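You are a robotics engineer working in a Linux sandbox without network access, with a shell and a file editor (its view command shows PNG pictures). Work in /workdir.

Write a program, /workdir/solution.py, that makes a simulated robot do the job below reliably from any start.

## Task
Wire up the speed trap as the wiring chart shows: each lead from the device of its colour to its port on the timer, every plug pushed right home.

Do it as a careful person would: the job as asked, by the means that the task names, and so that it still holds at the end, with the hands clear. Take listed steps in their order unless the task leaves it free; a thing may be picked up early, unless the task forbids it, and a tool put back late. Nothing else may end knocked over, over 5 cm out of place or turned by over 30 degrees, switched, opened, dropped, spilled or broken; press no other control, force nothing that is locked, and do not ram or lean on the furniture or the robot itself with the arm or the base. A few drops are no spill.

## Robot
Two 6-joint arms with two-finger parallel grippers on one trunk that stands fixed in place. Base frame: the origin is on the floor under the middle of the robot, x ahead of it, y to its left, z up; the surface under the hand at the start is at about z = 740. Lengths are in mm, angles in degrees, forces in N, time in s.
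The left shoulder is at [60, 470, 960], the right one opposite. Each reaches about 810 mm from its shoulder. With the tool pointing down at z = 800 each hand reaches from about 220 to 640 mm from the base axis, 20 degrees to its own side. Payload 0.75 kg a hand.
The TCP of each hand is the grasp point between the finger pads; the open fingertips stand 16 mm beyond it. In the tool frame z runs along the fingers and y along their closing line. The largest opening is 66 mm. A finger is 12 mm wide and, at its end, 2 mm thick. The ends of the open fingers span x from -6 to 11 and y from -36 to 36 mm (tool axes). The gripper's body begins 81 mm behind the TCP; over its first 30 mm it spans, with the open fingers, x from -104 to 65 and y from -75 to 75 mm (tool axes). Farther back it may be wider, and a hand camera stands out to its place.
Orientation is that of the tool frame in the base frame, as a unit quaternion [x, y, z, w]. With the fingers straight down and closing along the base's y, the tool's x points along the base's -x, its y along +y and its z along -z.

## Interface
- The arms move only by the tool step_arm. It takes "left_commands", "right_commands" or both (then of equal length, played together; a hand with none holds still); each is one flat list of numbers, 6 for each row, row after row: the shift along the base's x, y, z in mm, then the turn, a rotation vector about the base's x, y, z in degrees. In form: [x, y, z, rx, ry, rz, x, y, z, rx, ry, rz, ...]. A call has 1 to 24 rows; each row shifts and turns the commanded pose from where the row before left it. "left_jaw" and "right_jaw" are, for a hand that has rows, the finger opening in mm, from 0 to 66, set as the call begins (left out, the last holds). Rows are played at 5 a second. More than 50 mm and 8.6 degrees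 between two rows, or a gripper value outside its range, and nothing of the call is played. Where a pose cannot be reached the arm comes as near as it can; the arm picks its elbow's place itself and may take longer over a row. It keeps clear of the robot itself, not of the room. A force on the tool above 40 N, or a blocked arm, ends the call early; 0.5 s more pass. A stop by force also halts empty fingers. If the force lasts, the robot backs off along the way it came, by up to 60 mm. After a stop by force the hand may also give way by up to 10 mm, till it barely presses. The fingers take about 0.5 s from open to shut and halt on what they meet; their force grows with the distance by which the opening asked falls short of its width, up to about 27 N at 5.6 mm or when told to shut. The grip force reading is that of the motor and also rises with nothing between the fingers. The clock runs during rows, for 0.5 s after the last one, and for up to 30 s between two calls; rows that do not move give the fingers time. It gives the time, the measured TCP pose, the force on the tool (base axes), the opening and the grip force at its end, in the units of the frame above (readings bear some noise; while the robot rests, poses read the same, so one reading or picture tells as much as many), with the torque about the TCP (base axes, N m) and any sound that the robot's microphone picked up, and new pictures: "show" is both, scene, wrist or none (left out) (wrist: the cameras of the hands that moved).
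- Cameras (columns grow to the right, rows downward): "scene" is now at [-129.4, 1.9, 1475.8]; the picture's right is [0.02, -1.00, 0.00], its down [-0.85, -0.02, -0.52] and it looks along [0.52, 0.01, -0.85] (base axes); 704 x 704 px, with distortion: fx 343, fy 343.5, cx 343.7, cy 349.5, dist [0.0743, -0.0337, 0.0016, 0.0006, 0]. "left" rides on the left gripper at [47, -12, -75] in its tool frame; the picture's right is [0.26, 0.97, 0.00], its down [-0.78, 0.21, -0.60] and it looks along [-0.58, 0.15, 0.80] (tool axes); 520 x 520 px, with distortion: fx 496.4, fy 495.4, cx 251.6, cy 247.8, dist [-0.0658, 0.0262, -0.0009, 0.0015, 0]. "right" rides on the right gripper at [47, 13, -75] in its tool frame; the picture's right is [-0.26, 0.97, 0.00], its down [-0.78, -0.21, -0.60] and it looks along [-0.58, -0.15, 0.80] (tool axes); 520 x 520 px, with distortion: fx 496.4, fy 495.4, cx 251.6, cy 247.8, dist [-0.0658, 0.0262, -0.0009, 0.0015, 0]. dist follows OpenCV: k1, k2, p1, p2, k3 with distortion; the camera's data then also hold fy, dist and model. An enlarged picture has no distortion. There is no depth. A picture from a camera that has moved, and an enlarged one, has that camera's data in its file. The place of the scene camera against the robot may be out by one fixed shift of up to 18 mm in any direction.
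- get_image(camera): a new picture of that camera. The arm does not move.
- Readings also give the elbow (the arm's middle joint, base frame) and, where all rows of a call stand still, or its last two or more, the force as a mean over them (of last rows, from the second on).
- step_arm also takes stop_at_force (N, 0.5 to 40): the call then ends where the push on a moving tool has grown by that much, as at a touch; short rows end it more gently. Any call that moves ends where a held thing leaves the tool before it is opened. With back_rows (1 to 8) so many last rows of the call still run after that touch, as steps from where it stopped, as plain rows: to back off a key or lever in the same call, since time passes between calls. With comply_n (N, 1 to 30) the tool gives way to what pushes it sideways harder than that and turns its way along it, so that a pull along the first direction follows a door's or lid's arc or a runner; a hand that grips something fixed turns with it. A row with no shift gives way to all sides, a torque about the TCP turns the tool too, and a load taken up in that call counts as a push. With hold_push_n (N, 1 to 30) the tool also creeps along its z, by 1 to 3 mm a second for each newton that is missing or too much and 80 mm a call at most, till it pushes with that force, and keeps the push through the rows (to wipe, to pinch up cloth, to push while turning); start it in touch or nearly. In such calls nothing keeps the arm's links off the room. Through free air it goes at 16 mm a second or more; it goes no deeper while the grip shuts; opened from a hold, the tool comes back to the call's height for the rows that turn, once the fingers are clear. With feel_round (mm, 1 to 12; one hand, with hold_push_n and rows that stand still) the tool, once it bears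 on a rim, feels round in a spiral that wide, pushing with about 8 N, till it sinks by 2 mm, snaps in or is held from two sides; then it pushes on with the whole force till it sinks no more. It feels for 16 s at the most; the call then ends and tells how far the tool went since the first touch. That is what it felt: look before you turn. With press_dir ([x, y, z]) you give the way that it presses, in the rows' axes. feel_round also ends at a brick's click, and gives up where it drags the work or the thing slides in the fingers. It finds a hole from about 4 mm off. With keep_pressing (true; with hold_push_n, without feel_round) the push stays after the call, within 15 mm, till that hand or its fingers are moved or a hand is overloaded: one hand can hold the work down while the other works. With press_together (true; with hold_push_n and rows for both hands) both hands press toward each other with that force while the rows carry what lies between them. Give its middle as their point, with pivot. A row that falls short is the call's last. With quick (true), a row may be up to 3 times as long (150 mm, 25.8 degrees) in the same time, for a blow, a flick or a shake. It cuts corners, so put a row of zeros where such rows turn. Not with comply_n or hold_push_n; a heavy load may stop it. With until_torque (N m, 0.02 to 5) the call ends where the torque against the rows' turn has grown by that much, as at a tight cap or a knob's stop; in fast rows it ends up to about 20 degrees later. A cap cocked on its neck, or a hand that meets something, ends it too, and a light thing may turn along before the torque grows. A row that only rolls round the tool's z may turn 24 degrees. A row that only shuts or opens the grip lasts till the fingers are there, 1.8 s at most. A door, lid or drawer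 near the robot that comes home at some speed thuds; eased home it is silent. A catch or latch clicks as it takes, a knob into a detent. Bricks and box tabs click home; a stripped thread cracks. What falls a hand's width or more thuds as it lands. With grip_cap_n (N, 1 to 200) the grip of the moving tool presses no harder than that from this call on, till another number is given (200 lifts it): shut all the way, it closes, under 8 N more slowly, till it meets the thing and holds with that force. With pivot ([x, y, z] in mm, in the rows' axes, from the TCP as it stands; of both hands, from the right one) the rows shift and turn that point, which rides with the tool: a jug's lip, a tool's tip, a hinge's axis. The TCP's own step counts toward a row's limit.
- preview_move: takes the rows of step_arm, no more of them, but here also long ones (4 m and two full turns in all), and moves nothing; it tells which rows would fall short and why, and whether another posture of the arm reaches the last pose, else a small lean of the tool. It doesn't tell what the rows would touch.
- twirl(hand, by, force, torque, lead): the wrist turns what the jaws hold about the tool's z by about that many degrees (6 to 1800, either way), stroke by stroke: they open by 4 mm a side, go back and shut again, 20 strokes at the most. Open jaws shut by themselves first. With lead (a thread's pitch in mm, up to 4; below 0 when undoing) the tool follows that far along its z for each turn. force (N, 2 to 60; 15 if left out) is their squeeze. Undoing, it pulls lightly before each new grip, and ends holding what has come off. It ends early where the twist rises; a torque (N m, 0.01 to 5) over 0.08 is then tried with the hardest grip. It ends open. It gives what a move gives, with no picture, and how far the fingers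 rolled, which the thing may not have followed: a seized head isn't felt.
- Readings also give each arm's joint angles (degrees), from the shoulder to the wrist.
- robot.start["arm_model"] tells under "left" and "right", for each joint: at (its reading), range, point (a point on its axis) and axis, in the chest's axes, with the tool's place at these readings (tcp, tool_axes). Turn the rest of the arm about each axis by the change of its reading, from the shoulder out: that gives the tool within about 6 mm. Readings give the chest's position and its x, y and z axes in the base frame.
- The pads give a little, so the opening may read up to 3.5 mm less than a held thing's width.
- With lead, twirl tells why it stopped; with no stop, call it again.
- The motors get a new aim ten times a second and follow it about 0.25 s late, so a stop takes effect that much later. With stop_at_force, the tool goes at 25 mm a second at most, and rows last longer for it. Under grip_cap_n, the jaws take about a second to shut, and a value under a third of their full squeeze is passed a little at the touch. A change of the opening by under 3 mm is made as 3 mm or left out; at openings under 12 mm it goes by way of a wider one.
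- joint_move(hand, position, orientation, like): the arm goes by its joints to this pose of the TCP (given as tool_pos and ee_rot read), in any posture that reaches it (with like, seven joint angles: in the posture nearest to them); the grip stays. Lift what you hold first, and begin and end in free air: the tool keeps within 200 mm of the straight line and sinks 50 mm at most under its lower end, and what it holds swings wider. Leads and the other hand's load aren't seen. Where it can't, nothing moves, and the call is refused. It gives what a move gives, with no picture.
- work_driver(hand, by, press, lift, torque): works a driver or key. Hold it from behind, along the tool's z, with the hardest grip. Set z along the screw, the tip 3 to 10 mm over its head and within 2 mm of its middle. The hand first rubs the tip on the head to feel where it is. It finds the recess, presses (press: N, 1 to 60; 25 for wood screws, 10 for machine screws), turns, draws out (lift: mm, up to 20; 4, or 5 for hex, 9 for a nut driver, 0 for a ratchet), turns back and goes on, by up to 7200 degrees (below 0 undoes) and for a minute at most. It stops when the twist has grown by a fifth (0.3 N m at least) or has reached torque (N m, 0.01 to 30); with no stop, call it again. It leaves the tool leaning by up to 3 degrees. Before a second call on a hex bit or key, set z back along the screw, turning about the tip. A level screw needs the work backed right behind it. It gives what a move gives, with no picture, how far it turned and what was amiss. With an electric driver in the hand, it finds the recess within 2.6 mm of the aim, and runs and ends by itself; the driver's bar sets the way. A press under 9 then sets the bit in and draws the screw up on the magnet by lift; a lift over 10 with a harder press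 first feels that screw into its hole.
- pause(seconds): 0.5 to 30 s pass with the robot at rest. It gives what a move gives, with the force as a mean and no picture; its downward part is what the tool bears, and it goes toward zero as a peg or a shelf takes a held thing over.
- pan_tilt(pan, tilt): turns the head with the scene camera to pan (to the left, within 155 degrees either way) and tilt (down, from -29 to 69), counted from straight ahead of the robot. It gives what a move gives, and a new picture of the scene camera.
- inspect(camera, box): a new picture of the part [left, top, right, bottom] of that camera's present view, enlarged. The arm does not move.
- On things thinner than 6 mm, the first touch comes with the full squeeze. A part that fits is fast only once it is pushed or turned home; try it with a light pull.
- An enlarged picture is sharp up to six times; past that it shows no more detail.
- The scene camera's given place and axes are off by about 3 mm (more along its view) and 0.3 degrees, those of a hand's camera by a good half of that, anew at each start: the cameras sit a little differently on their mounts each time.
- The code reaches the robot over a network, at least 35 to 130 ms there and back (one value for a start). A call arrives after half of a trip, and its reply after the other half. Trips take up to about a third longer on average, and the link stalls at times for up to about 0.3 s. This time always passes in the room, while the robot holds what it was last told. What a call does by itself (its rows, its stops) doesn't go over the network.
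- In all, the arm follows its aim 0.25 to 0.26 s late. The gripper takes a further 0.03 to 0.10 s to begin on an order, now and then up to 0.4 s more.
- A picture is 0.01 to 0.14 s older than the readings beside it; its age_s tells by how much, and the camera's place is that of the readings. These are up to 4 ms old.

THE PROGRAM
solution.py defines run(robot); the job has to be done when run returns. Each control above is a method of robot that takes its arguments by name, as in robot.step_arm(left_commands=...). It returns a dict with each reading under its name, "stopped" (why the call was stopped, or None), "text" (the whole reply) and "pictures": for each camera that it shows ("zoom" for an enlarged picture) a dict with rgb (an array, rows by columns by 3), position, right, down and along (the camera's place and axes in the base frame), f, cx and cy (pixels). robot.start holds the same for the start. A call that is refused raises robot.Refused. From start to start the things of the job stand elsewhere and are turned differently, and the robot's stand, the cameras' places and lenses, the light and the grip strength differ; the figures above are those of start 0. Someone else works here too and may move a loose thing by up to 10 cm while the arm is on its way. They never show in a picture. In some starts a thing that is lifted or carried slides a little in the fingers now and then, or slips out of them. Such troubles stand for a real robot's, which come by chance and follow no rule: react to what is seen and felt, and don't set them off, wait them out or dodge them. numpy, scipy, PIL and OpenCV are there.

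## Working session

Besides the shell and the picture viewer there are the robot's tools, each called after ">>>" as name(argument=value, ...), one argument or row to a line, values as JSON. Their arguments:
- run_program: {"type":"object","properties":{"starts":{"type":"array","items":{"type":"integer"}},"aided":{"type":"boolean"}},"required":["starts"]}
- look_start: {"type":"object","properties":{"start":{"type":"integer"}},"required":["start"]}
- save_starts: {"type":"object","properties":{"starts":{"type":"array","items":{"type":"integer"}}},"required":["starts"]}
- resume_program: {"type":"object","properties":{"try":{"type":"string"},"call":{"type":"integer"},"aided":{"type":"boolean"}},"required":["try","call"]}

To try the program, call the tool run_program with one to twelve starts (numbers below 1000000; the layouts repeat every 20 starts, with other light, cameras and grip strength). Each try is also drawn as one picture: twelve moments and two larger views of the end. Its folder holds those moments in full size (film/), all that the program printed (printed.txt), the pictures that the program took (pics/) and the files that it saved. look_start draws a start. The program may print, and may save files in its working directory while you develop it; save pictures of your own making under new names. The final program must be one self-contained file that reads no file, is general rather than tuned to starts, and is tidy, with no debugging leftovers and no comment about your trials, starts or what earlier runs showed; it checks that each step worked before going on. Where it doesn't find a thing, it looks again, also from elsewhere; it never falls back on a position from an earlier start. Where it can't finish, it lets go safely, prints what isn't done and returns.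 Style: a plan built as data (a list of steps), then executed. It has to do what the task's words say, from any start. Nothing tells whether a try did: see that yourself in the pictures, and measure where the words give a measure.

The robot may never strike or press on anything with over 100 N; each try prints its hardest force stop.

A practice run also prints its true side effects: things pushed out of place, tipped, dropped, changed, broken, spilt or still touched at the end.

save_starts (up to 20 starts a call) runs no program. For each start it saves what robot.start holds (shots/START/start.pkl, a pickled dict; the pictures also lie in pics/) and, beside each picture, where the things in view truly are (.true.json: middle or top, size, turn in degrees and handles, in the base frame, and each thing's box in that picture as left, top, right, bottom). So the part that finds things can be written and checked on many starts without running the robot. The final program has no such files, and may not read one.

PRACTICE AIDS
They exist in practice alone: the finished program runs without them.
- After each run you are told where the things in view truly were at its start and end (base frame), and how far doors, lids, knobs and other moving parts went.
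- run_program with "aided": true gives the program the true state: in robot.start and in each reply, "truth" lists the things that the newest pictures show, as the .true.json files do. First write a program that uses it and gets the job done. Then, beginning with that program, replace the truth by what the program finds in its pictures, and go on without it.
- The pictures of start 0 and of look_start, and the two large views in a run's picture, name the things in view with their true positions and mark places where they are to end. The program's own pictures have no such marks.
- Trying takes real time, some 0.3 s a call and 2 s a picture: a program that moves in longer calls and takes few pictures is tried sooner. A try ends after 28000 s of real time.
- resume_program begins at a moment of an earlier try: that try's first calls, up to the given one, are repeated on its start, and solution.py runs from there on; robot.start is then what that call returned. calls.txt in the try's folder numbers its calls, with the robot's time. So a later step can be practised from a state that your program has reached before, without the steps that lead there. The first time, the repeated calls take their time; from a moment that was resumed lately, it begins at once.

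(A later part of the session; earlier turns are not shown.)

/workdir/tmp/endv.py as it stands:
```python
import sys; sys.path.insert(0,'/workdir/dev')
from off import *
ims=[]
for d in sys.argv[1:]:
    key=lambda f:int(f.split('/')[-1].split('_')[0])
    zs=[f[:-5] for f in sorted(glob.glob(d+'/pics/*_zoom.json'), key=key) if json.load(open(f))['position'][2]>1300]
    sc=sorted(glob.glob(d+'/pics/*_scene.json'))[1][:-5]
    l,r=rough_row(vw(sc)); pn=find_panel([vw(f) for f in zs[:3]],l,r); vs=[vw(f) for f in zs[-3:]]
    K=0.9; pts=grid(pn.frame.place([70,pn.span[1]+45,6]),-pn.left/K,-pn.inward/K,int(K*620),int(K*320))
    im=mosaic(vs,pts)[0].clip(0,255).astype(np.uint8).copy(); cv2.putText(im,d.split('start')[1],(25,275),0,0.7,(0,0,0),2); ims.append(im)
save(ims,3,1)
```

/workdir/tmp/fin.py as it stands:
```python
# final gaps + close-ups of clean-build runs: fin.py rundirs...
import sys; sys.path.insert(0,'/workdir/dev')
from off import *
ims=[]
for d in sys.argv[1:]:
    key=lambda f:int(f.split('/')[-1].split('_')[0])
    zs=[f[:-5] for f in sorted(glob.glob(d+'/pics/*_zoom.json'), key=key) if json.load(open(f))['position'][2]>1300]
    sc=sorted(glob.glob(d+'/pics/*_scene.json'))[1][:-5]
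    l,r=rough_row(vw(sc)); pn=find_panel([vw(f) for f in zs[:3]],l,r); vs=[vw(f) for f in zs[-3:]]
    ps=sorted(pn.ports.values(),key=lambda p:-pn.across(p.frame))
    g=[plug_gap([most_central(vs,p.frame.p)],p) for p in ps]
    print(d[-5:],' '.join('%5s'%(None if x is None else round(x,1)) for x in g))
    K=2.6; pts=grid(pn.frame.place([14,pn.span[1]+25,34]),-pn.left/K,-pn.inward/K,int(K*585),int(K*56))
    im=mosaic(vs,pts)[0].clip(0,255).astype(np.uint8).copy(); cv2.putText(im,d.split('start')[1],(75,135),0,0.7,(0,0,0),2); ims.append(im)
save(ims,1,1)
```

>>> run_program(
  starts=[5001,5022,5046,5067,5090,5112,5133,5154,5178,5199,5203],
)

```text
start 5001: the program ran to its end; ended at 880 s after 572 calls; force stops 0; side effects: none; picture: runs/038_start5001/film.png
truly, at the start (base frame, mm): white lead middle [344.0, 194.0, 742.0]; white plug middle [460.0, 217.0, 746.0], turned -90.0 degrees; white plug middle [460.0, 171.0, 746.0], turned -90.0 degrees; green lead middle [318.0, -48.0, 743.0]; green plug middle [431.0, 5.0, 746.0], turned -73.0 degrees; green plug middle [432.0, -36.0, 746.0], turned -73.0 degrees; yellow lead middle [354.0, 261.0, 742.0]; yellow plug middle [465.0, 308.0, 746.0], turned -78.0 degrees; yellow plug middle [475.0, 263.0, 746.0], turned -78.0 degrees; blue lead middle [377.0, -97.0, 744.0]; blue plug middle [494.0, -87.0, 746.0], turned -94.0 degrees; blue plug middle [493.0, -132.0, 746.0], turned -98.0 degrees; red lead middle [361.0, 82.0, 742.0]; red plug middle [482.0, 89.0, 746.0], turned -98.0 degrees; red plug middle [476.0, 43.0, 746.0], turned -98.0 degrees
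truly, at the end (base frame, mm): white lead middle [436.0, 282.0, 758.0]; white plug middle [540.0, 385.0, 776.0], turned -89.0 degrees; white plug middle [541.0, 181.0, 776.0], turned -90.0 degrees; green lead middle [427.0, 195.0, 757.0]; green plug middle [543.0, 251.0, 776.0], turned -90.0 degrees; green plug middle [543.0, 139.0, 776.0], turned -90.0 degrees; yellow lead middle [438.0, 211.0, 762.0]; yellow plug middle [543.0, 319.0, 776.0], turned -90.0 degrees; yellow plug middle [543.0, 97.0, 776.0], turned -90.0 degrees; blue lead middle [435.0, -46.0, 762.0]; blue plug middle [540.0, 56.0, 776.0], turned -90.0 degrees; blue plug middle [540.0, -149.0, 776.0], turned -91.0 degrees; red lead middle [426.0, -24.0, 757.0]; red plug middle [543.0, 13.0, 776.0], turned -90.0 degrees; red plug middle [543.0, -57.0, 776.0], turned -90.0 degrees
All ten plugs are home.

start 5022: the program ran to its end; ended at 872 s after 553 calls; force stops 0; side effects: none; picture: runs/038_start5022/film.png
truly, at the start (base frame, mm): white lead middle [284.0, 173.0, 742.0]; white plug middle [397.0, 210.0, 746.0], turned -83.0 degrees; white plug middle [403.0, 164.0, 746.0], turned -83.0 degrees; green lead middle [270.0, -46.0, 742.0]; green plug middle [391.0, -37.0, 746.0], turned -97.0 degrees; green plug middle [386.0, -83.0, 746.0], turned -97.0 degrees; yellow lead middle [290.0, 260.0, 742.0]; yellow plug middle [406.0, 294.0, 746.0], turned -85.0 degrees; yellow plug middle [410.0, 248.0, 746.0], turned -85.0 degrees; blue lead middle [324.0, -196.0, 742.0]; blue plug middle [432.0, -146.0, 746.0], turned -76.0 degrees; blue plug middle [443.0, -191.0, 746.0], turned -76.0 degrees; red lead middle [314.0, 89.0, 742.0]; red plug middle [435.0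, 95.0, 746.0], turned -98.0 degrees; red plug middle [429.0, 49.0, 746.0], turned -98.0 degrees
truly, at the end (base frame, mm): white lead middle [386.0, 232.0, 758.0]; white plug middle [491.0, 335.0, 776.0], turned -89.0 degrees; white plug middle [491.0, 131.0, 776.0], turned -90.0 degrees; green lead middle [377.0, 143.0, 758.0]; green plug middle [493.0, 201.0, 776.0], turned -90.0 degrees; green plug middle [493.0, 89.0, 776.0], turned -90.0 degrees; yellow lead middle [388.0, 161.0, 762.0]; yellow plug middle [493.0, 269.0, 776.0], turned -90.0 degrees; yellow plug middle [493.0, 47.0, 776.0], turned -90.0 degrees; blue lead middle [385.0, -98.0, 761.0]; blue plug middle [490.0, 5.0, 776.0], turned -90.0 degrees; blue plug middle [490.0, -199.0, 776.0], turned -90.0 degrees; red lead middle [376.0, -75.0, 757.0]; red plug middle [493.0, -37.0, 776.0], turned -90.0 degrees; red plug middle [493.0, -107.0, 776.0], turned -90.0 degrees; red t-shirt middle [683.0, -399.0, 772.0], its own corners (two of the hem, then the upper outer ends) [[604.0, -404.0, 741.0], [676.0, -394.0, 741.0], [732.0, -497.0, 741.0], [628.0, -322.0, 741.0]], the middle of its top edge [766.0, -421.0, 745.0], 20% lying open
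All ten plugs are home.

start 5046: the program ran to its end; ended at 682 s after 476 calls; force stops 0; side effects: none; picture: runs/038_start5046/film.png
truly, at the start (base frame, mm): white lead middle [294.0, 199.0, 742.0]; white plug middle [412.0, 210.0, 746.0], turned -96.0 degrees; white plug middle [407.0, 164.0, 746.0], turned -96.0 degrees; green lead middle [309.0, -23.0, 742.0]; green plug middle [429.0, -36.0, 746.0], turned -107.0 degrees; green plug middle [416.0, -80.0, 746.0], turned -107.0 degrees; yellow lead middle [326.0, 318.0, 742.0]; yellow plug middle [447.0, 331.0, 746.0], turned -95.0 degrees; yellow plug middle [443.0, 286.0, 746.0], turned -95.0 degrees; blue lead middle [328.0, -194.0, 742.0]; blue plug middle [441.0, -154.0, 746.0], turned -81.0 degrees; blue plug middle [447.0, -199.0, 746.0], turned -81.0 degrees; red lead middle [312.0, 85.0, 742.0]; red plug middle [432.0, 68.0, 746.0], turned -109.0 degrees; red plug middle [417.0, 25.0, 746.0], turned -109.0 degrees
truly, at the end (base frame, mm): white lead middle [395.0, 217.0, 759.0]; white plug middle [490.0, 335.0, 776.0], turned -89.0 degrees; white plug middle [491.0, 131.0, 776.0], turned -90.0 degrees; green lead middle [377.0, 145.0, 757.0]; green plug middle [493.0, 201.0, 776.0], turned -90.0 degrees; green plug middle [493.0, 89.0, 776.0], turned -90.0 degrees; yellow lead middle [389.0, 165.0, 760.0]; yellow plug middle [493.0, 269.0, 776.0], turned -90.0 degrees; yellow plug middle [493.0, 47.0, 776.0], turned -90.0 degrees; blue lead middle [385.0, -97.0, 762.0]; blue plug middle [490.0, 5.0, 776.0], turned -90.0 degrees; blue plug middle [491.0, -199.0, 776.0], turned -90.0 degrees; red lead middle [376.0, -75.0, 758.0]; red plug middle [493.0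, -37.0, 776.0], turned -90.0 degrees; red plug middle [493.0, -107.0, 776.0], turned -90.0 degrees; red t-shirt middle [683.0, -398.0, 772.0], its own corners (two of the hem, then the upper outer ends) [[604.0, -403.0, 741.0], [676.0, -394.0, 741.0], [733.0, -497.0, 741.0], [628.0, -322.0, 741.0]], the middle of its top edge [767.0, -420.0, 745.0], 20% lying open
All ten plugs are home.

start 5067: the program ran to its end; ended at 764 s after 502 calls; force stops 0; side effects: none; picture: runs/038_start5067/film.png
truly, at the start (base frame, mm): white lead middle [354.0, 121.0, 743.0]; white plug middle [439.0, 204.0, 746.0], turned -57.0 degrees; white plug middle [464.0, 167.0, 746.0], turned -56.0 degrees; green lead middle [277.0, -19.0, 742.0]; green plug middle [396.0, -44.0, 746.0], turned -113.0 degrees; green plug middle [377.0, -87.0, 746.0], turned -113.0 degrees; yellow lead middle [325.0, 272.0, 742.0]; yellow plug middle [423.0, 344.0, 746.0], turned -65.0 degrees; yellow plug middle [443.0, 302.0, 746.0], turned -65.0 degrees; blue lead middle [281.0, -181.0, 742.0]; blue plug middle [392.0, -138.0, 746.0], turned -79.0 degrees; blue plug middle [400.0, -183.0, 746.0], turned -79.0 degrees; red lead middle [347.0, 58.0, 745.0]; red plug middle [458.0, 103.0, 746.0], turned 114.0 degrees; red plug middle [461.0, 60.0, 746.0], turned 87.0 degrees
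truly, at the end (base frame, mm): white lead middle [390.0, 220.0, 760.0]; white plug middle [491.0, 335.0, 776.0], turned -90.0 degrees; white plug middle [491.0, 131.0, 776.0], turned -90.0 degrees; green lead middle [377.0, 148.0, 760.0]; green plug middle [493.0, 201.0, 776.0], turned -90.0 degrees; green plug middle [493.0, 89.0, 776.0], turned -90.0 degrees; yellow lead middle [392.0, 174.0, 760.0]; yellow plug middle [493.0, 269.0, 776.0], turned -90.0 degrees; yellow plug middle [493.0, 47.0, 776.0], turned -90.0 degrees; blue lead middle [385.0, -98.0, 762.0]; blue plug middle [490.0, 5.0, 776.0], turned -90.0 degrees; blue plug middle [491.0, -199.0, 776.0], turned -90.0 degrees; red lead middle [381.0, -76.0, 762.0]; red plug middle [493.0, -37.0, 776.0], turned 90.0 degrees; red plug middle [493.0, -107.0, 776.0], turned 90.0 degrees; red t-shirt middle [683.0, -399.0, 772.0], its own corners (two of the hem, then the upper outer ends) [[604.0, -404.0, 741.0], [676.0, -394.0, 741.0], [732.0, -497.0, 741.0], [628.0, -322.0, 741.0]], the middle of its top edge [766.0, -421.0, 745.0], 20% lying open
All ten plugs are home.

start 5090: the program ran to its end; ended at 819 s after 519 calls; force stops 0; side effects: none; picture: runs/038_start5090/film.png
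truly, at the start (base frame, mm): white lead middle [289.0, 177.0, 742.0]; white plug middle [405.0, 206.0, 746.0], turned -87.0 degrees; white plug middle [407.0, 160.0, 746.0], turned -87.0 degrees; green lead middle [331.0, -56.0, 743.0]; green plug middle [446.0, -67.0, 746.0], turned -110.0 degrees; green plug middle [444.0, -113.0, 746.0], turned -108.0 degrees; yellow lead middle [337.0, 311.0, 742.0]; yellow plug middle [458.0, 309.0, 746.0], turned -102.0 degrees; yellow plug middle [449.0, 264.0, 746.0], turned -102.0 degrees; blue lead middle [265.0, -174.0, 742.0]; blue plug middle [372.0, -121.0, 746.0], turned -75.0 degrees; blue plug middle [384.0, -166.0, 746.0], turned -75.0 degrees; red lead middle [304.0, 4.0, 743.0]; red plug middle [428.0, 36.0, 746.0], turned -85.0 degrees; red plug middle [416.0, -3.0, 746.0], turned -79.0 degrees
truly, at the end (base frame, mm): white lead middle [386.0, 232.0, 758.0]; white plug middle [490.0, 335.0, 776.0], turned -89.0 degrees; white plug middle [491.0, 131.0, 776.0], turned -90.0 degrees; green lead middle [377.0, 143.0, 758.0]; green plug middle [493.0, 201.0, 776.0], turned -90.0 degrees; green plug middle [493.0, 89.0, 776.0], turned -90.0 degrees; yellow lead middle [389.0, 161.0, 762.0]; yellow plug middle [493.0, 269.0, 776.0], turned -90.0 degrees; yellow plug middle [493.0, 47.0, 776.0], turned -90.0 degrees; blue lead middle [386.0, -97.0, 760.0]; blue plug middle [490.0, 5.0, 776.0], turned -89.0 degrees; blue plug middle [491.0, -199.0, 776.0], turned -90.0 degrees; red lead middle [376.0, -84.0, 758.0]; red plug middle [493.0, -37.0, 776.0], turned -90.0 degrees; red plug middle [493.0, -107.0, 776.0], turned -90.0 degrees; red t-shirt middle [683.0, -398.0, 772.0], its own corners (two of the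 hem, then the upper outer ends) [[604.0, -403.0, 741.0], [676.0, -394.0, 741.0], [733.0, -497.0, 741.0], [628.0, -322.0, 741.0]], the middle of its top edge [767.0, -420.0, 745.0], 20% lying open
All ten plugs are home.

start 5112: the program ran to its end; ended at 720 s after 492 calls; force stops 0; side effects: none; picture: runs/038_start5112/film.png
truly, at the start (base frame, mm): white lead middle [325.0, 206.0, 742.0]; white plug middle [444.0, 218.0, 746.0], turned -96.0 degrees; white plug middle [439.0, 172.0, 746.0], turned -96.0 degrees; green lead middle [319.0, -75.0, 742.0]; green plug middle [431.0, -29.0, 746.0], turned -79.0 degrees; green plug middle [440.0, -74.0, 746.0], turned -79.0 degrees; yellow lead middle [324.0, 364.0, 742.0]; yellow plug middle [442.0, 334.0, 746.0], turned -116.0 degrees; yellow plug middle [422.0, 292.0, 746.0], turned -116.0 degrees; blue lead middle [338.0, -184.0, 742.0]; blue plug middle [442.0, -125.0, 746.0], turned -72.0 degrees; blue plug middle [456.0, -169.0, 746.0], turned -72.0 degrees; red lead middle [298.0, 15.0, 742.0]; red plug middle [411.0, 59.0, 746.0], turned -80.0 degrees; red plug middle [419.0, 13.0, 746.0], turned -80.0 degrees
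truly, at the end (base frame, mm): white lead middle [391.0, 220.0, 761.0]; white plug middle [491.0, 335.0, 776.0], turned -90.0 degrees; white plug middle [490.0, 131.0, 776.0], turned -90.0 degrees; green lead middle [377.0, 148.0, 760.0]; green plug middle [493.0, 201.0, 776.0], turned -90.0 degrees; green plug middle [493.0, 89.0, 776.0], turned -90.0 degrees; yellow lead middle [391.0, 172.0, 760.0]; yellow plug middle [493.0, 269.0, 776.0], turned -90.0 degrees; yellow plug middle [493.0, 47.0, 776.0], turned -91.0 degrees; blue lead middle [386.0, -98.0, 758.0]; blue plug middle [490.0, 5.0, 776.0], turned -90.0 degrees; blue plug middle [491.0, -199.0, 776.0], turned -90.0 degrees; red lead middle [375.0, -76.0, 759.0]; red plug middle [493.0, -37.0, 776.0], turned -90.0 degrees; red plug middle [493.0, -107.0, 776.0], turned -90.0 degrees; red t-shirt middle [683.0, -399.0, 772.0], its own corners (two of the hem, then the upper outer ends) [[604.0, -404.0, 741.0], [676.0, -394.0, 741.0], [732.0, -497.0, 741.0], [628.0, -322.0, 741.0]], the middle of its top edge [766.0, -421.0, 745.0], 20% lying open
All ten plugs are home.

start 5133: the program ran to its end; ended at 760 s after 483 calls; force stops 0; side effects: none; picture: runs/038_start5133/film.png
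truly, at the start (base frame, mm): white lead middle [329.0, 187.0, 742.0]; white plug middle [448.0, 178.0, 746.0], turned -106.0 degrees; white plug middle [435.0, 133.0, 746.0], turned -106.0 degrees; green lead middle [293.0, -22.0, 742.0]; green plug middle [414.0, -20.0, 746.0], turned -100.0 degrees; green plug middle [406.0, -66.0, 746.0], turned -100.0 degrees; yellow lead middle [314.0, 347.0, 742.0]; yellow plug middle [424.0, 295.0, 746.0], turned -126.0 degrees; yellow plug middle [396.0, 257.0, 746.0], turned -126.0 degrees; blue lead middle [330.0, -112.0, 742.0]; blue plug middle [449.0, -117.0, 746.0], turned -104.0 degrees; blue plug middle [438.0, -161.0, 746.0], turned -104.0 degrees; red lead middle [317.0, 49.0, 742.0]; red plug middle [438.0, 63.0, 746.0], turned -94.0 degrees; red plug middle [434.0, 17.0, 746.0], turned -94.0 degrees
truly, at the end (base frame, mm): white lead middle [386.0, 232.0, 758.0]; white plug middle [491.0, 335.0, 776.0], turned -90.0 degrees; white plug middle [491.0, 131.0, 776.0], turned -90.0 degrees; green lead middle [377.0, 143.0, 758.0]; green plug middle [493.0, 201.0, 776.0], turned -90.0 degrees; green plug middle [493.0, 89.0, 776.0], turned -90.0 degrees; yellow lead middle [389.0, 162.0, 762.0]; yellow plug middle [493.0, 269.0, 776.0], turned -90.0 degrees; yellow plug middle [493.0, 47.0, 776.0], turned -90.0 degrees; blue lead middle [386.0, -98.0, 759.0]; blue plug middle [490.0, 5.0, 776.0], turned -90.0 degrees; blue plug middle [491.0, -199.0, 776.0], turned -90.0 degrees; red lead middle [375.0, -75.0, 759.0]; red plug middle [493.0, -37.0, 776.0], turned -90.0 degrees; red plug middle [493.0, -107.0, 776.0], turned -90.0 degrees; red t-shirt middle [683.0, -398.0, 772.0], its own corners (two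 of the hem, then the upper outer ends) [[604.0, -403.0, 741.0], [676.0, -394.0, 741.0], [733.0, -497.0, 741.0], [628.0, -322.0, 741.0]], the middle of its top edge [767.0, -420.0, 745.0], 20% lying open
All ten plugs are home.

start 5154: the program ran to its end; ended at 948 s after 584 calls; force stops 0; side effects: none; picture: runs/038_start5154/film.png
truly, at the start (base frame, mm): white lead middle [367.0, 265.0, 747.0]; white plug middle [484.0, 255.0, 746.0], turned -107.0 degrees; white plug middle [470.0, 211.0, 746.0], turned -107.0 degrees; green lead middle [326.0, -14.0, 742.0]; green plug middle [438.0, 33.0, 746.0], turned -78.0 degrees; green plug middle [447.0, -12.0, 746.0], turned -79.0 degrees; yellow lead middle [284.0, 235.0, 742.0]; yellow plug middle [376.0, 313.0, 746.0], turned -60.0 degrees; yellow plug middle [399.0, 273.0, 746.0], turned -60.0 degrees; blue lead middle [381.0, -204.0, 742.0]; blue plug middle [483.0, -142.0, 746.0], turned -69.0 degrees; blue plug middle [499.0, -185.0, 746.0], turned -69.0 degrees; red lead middle [354.0, 147.0, 742.0]; red plug middle [475.0, 160.0, 746.0], turned -95.0 degrees; red plug middle [471.0, 114.0, 746.0], turned -95.0 degrees
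truly, at the end (base frame, mm): white lead middle [439.0, 265.0, 760.0]; white plug middle [541.0, 385.0, 776.0], turned -89.0 degrees; white plug middle [541.0, 181.0, 776.0], turned -90.0 degrees; green lead middle [431.0, 173.0, 757.0]; green plug middle [543.0, 251.0, 776.0], turned -90.0 degrees; green plug middle [543.0, 139.0, 776.0], turned -89.0 degrees; yellow lead middle [441.0, 221.0, 761.0]; yellow plug middle [543.0, 319.0, 776.0], turned -90.0 degrees; yellow plug middle [543.0, 97.0, 776.0], turned -91.0 degrees; blue lead middle [436.0, -47.0, 760.0]; blue plug middle [540.0, 55.0, 776.0], turned -89.0 degrees; blue plug middle [540.0, -149.0, 777.0], turned -90.0 degrees; red lead middle [467.0, 43.0, 764.0]; red plug middle [543.0, 13.0, 776.0], turned -90.0 degrees; red plug middle [543.0, -57.0, 776.0], turned -91.0 degrees
All ten plugs are home.

start 5178: the program ran to its end; ended at 999 s after 647 calls; force stops 0; side effects: none; picture: runs/038_start5178/film.png
truly, at the start (base frame, mm): white lead middle [334.0, 124.0, 743.0]; white plug middle [418.0, 209.0, 746.0], turned -56.0 degrees; white plug middle [444.0, 170.0, 746.0], turned -56.0 degrees; green lead middle [353.0, 34.0, 744.0]; green plug middle [472.0, 13.0, 746.0], turned -112.0 degrees; green plug middle [457.0, -29.0, 746.0], turned -112.0 degrees; yellow lead middle [360.0, 368.0, 742.0]; yellow plug middle [478.0, 394.0, 746.0], turned -89.0 degrees; yellow plug middle [479.0, 348.0, 746.0], turned -89.0 degrees; blue lead middle [389.0, -115.0, 742.0]; blue plug middle [507.0, -102.0, 746.0], turned -95.0 degrees; blue plug middle [503.0, -148.0, 746.0], turned -95.0 degrees; red lead middle [377.0, 64.0, 744.0]; red plug middle [485.0,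 113.0, 746.0], turned -82.0 degrees; red plug middle [500.0, 71.0, 746.0], turned -76.0 degrees
truly, at the end (base frame, mm): white lead middle [457.0, 276.0, 759.0]; white plug middle [540.0, 385.0, 776.0], turned -89.0 degrees; white plug middle [541.0, 181.0, 776.0], turned -90.0 degrees; green lead middle [429.0, 202.0, 755.0]; green plug middle [543.0, 251.0, 776.0], turned -90.0 degrees; green plug middle [543.0, 139.0, 776.0], turned -90.0 degrees; yellow lead middle [440.0, 217.0, 760.0]; yellow plug middle [543.0, 319.0, 776.0], turned -90.0 degrees; yellow plug middle [543.0, 97.0, 776.0], turned -90.0 degrees; blue lead middle [435.0, -47.0, 761.0]; blue plug middle [540.0, 55.0, 776.0], turned -90.0 degrees; blue plug middle [540.0, -149.0, 776.0], turned -90.0 degrees; red lead middle [426.0, -26.0, 757.0]; red plug middle [543.0, 13.0, 776.0], turned -90.0 degrees; red plug middle [543.0, -57.0, 776.0], turned -90.0 degrees
Setback in 'plug the white lead into timer DC IN': the white plug points another way than it seemed
Setback in 'plug the white lead into timer DC IN': the white plug points another way than it seemed
All ten plugs are home.

start 5199: the program ran to its end; ended at 898 s after 600 calls; force stops 1, the hardest at 40 N; side effects: none; picture: runs/038_start5199/film.png
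truly, at the start (base frame, mm): white lead middle [328.0, 82.0, 742.0]; white plug middle [437.0, 102.0, 746.0], turned -101.0 degrees; white plug middle [450.0, 57.0, 746.0], turned -95.0 degrees; green lead middle [316.0, -169.0, 742.0]; green plug middle [432.0, -136.0, 746.0], turned -85.0 degrees; green plug middle [436.0, -181.0, 746.0], turned -85.0 degrees; yellow lead middle [333.0, 159.0, 742.0]; yellow plug middle [438.0, 220.0, 746.0], turned -71.0 degrees; yellow plug middle [453.0, 176.0, 746.0], turned -71.0 degrees; blue lead middle [331.0, -258.0, 742.0]; blue plug middle [445.0, -222.0, 746.0], turned -84.0 degrees; blue plug middle [450.0, -268.0, 746.0], turned -84.0 degrees; red lead middle [308.0, 27.0, 744.0]; red plug middle [422.0, -15.0, 746.0], turned -116.0 degrees; red plug middle [400.0, -52.0, 746.0], turned -123.0 degrees
truly, at the end (base frame, mm): white lead middle [391.0, 115.0, 761.0]; white plug middle [491.0, 235.0, 776.0], turned -90.0 degrees; white plug middle [491.0, 31.0, 776.0], turned -90.0 degrees; green lead middle [384.0, 73.0, 758.0]; green plug middle [493.0, 101.0, 776.0], turned -90.0 degrees; green plug middle [493.0, -11.0, 776.0], turned -90.0 degrees; yellow lead middle [390.0, 70.0, 763.0]; yellow plug middle [493.0, 169.0, 776.0], turned -90.0 degrees; yellow plug middle [493.0, -53.0, 776.0], turned -91.0 degrees; blue lead middle [386.0, -198.0, 758.0]; blue plug middle [491.0, -95.0, 776.0], turned -90.0 degrees; blue plug middle [491.0, -299.0, 776.0], turned -90.0 degrees; red lead middle [375.0, -176.0, 759.0]; red plug middle [493.0, -137.0, 776.0], turned -90.0 degrees; red plug middle [493.0, -207.0, 776.0], turned -90.0 degrees; red t-shirt middle [683.0, -499.0, 772.0], its own corners (two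 of the hem, then the upper outer ends) [[604.0, -504.0, 741.0], [676.0, -494.0, 741.0], [732.0, -597.0, 741.0], [628.0, -422.0, 741.0]], the middle of its top edge [766.0, -521.0, 745.0], 20% lying open
All ten plugs are home.

start 5203: the program ran to its end; ended at 791 s after 531 calls; force stops 0; side effects: none; picture: runs/038_start5203/film.png
truly, at the start (base frame, mm): white lead middle [289.0, 142.0, 742.0]; white plug middle [386.0, 211.0, 746.0], turned -66.0 degrees; white plug middle [405.0, 169.0, 746.0], turned -66.0 degrees; green lead middle [310.0, -79.0, 743.0]; green plug middle [418.0, -18.0, 746.0], turned -73.0 degrees; green plug middle [427.0, -63.0, 746.0], turned -73.0 degrees; yellow lead middle [334.0, 261.0, 742.0]; yellow plug middle [453.0, 286.0, 746.0], turned -89.0 degrees; yellow plug middle [454.0, 240.0, 746.0], turned -89.0 degrees; blue lead middle [344.0, -137.0, 743.0]; blue plug middle [466.0, -124.0, 746.0], turned -90.0 degrees; blue plug middle [456.0, -168.0, 746.0], turned -94.0 degrees; red lead middle [291.0, 46.0, 742.0]; red plug middle [407.0, 80.0, 746.0], turned -84.0 degrees; red plug middle [412.0, 34.0, 746.0], turned -84.0 degrees
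truly, at the end (base frame, mm): white lead middle [386.0, 232.0, 758.0]; white plug middle [490.0, 335.0, 776.0], turned -89.0 degrees; white plug middle [490.0, 131.0, 776.0], turned -91.0 degrees; green lead middle [377.0, 143.0, 758.0]; green plug middle [493.0, 201.0, 776.0], turned -90.0 degrees; green plug middle [493.0, 89.0, 776.0], turned -90.0 degrees; yellow lead middle [388.0, 161.0, 762.0]; yellow plug middle [493.0, 269.0, 776.0], turned -90.0 degrees; yellow plug middle [493.0, 47.0, 776.0], turned -90.0 degrees; blue lead middle [386.0, -97.0, 758.0]; blue plug middle [490.0, 5.0, 776.0], turned -90.0 degrees; blue plug middle [491.0, -199.0, 776.0], turned -90.0 degrees; red lead middle [375.0, -76.0, 759.0]; red plug middle [493.0, -37.0, 776.0], turned -90.0 degrees; red plug middle [493.0, -107.0, 776.0], turned -90.0 degrees; red t-shirt middle [683.0, -399.0, 772.0], its own corners (two of the hem, then the upper outer ends) [[604.0, -404.0, 741.0], [676.0, -394.0, 741.0], [732.0, -497.0, 741.0], [628.0, -322.0, 741.0]], the middle of its top edge [766.0, -421.0, 745.0], 20% lying open
All ten plugs are home.
```

```bash
cd /workdir; python3 tmp/fin.py runs/038_*; python3 tmp/endv.py runs/038_*; cmp solution.py runs/038_start5199/solution.py && cmp solution.py runs/036_start4197/solution.py && echo same; awk 'length>120' solution.py | wc -l; grep -n -E "open\(|pickle|truth|imwrite|_log" solution.py; grep -v -E "step_arm$|get_image$|inspect$" runs/038_start5199/calls.txt | head -5; cat runs/038_start5199/printed.txt | cut -c1-200
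```

```text
t5001  -0.2  -0.2  -0.1  -0.4  -0.2   0.2   0.4   0.3  -0.2   0.5
t5022  -0.4  -0.3  -0.3  -0.5  -0.5  -0.6  -0.4  -0.5  -0.5  -0.5
t5046  -0.0   0.2  -0.3  -0.5  -0.5  -0.6  -0.6  -0.0   0.2  -0.4
t5067  -0.2  -0.3  -0.4  -0.6  -0.5  -0.6  -0.6  -0.0  -0.4   0.0
t5090  -0.4  -0.3  -0.4  -0.5  -0.4  -0.4  -0.3  -0.5  -0.4  -0.4
t5112  -0.4  -0.1  -0.3  -0.5  -0.4  -0.4  -0.3  -0.4  -0.3  -0.3
t5133  -0.2  -0.2  -0.3  -0.5  -0.5  -0.6   0.1  -0.6   0.2  -0.4
t5154  -0.4   0.1  -0.4  -0.4  -0.4  -0.6   0.1  -0.5  -0.3   0.0
t5178   0.2  -0.2  -0.2  -0.4  -0.3  -0.5   0.7  -0.4  -0.3   0.5
t5199  -0.3  -0.3  -0.2  -0.5  -0.5  -0.4  -0.6  -0.6   0.0  -0.5
t5203  -0.3  -0.2  -0.2  -0.4  -0.3  -0.4   0.3  -0.6  -0.4  -0.4
same
0
All ten plugs are home.
```

View /workdir/tmp/a.png

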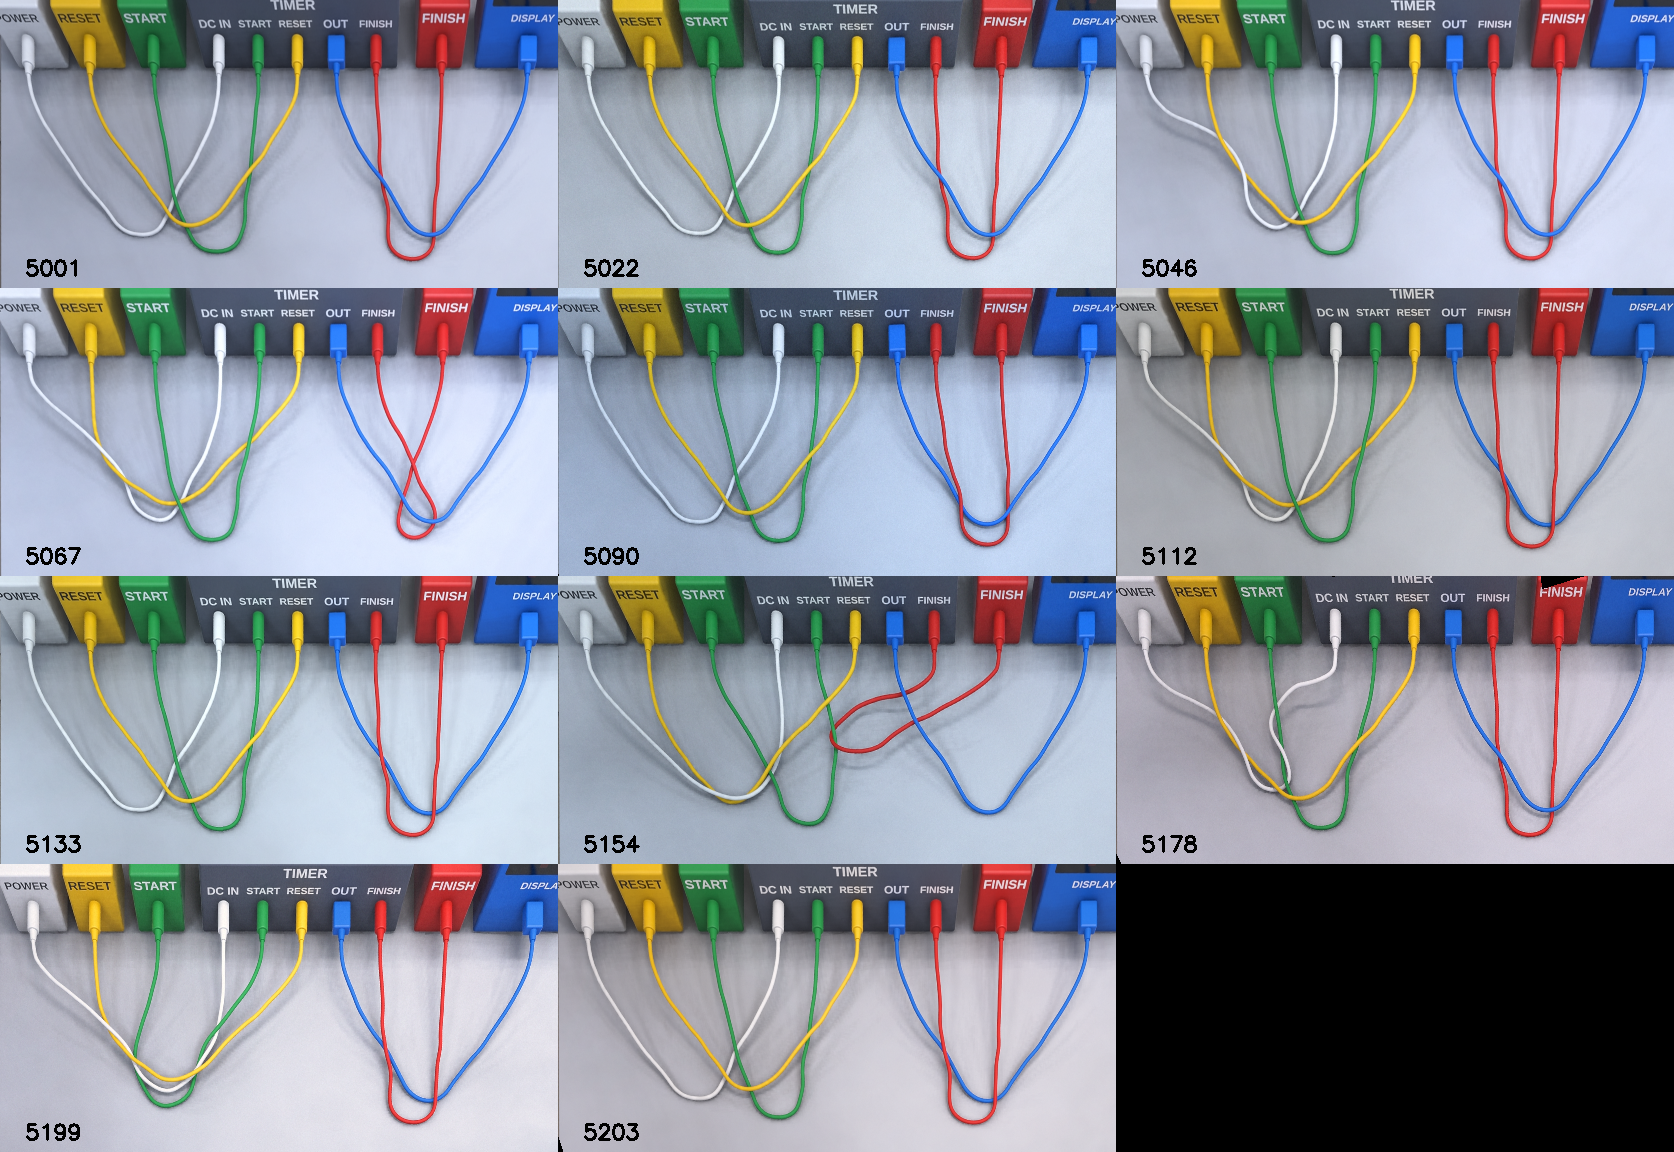

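```bash
cd /workdir && cmp solution.py old/solution_036.py && echo identical && python3 -c "import ast;ast.parse(open('solution.py').read());print('parses')" && wc -l solution.py
```

```text
identical
parses
2019 solution.py
```

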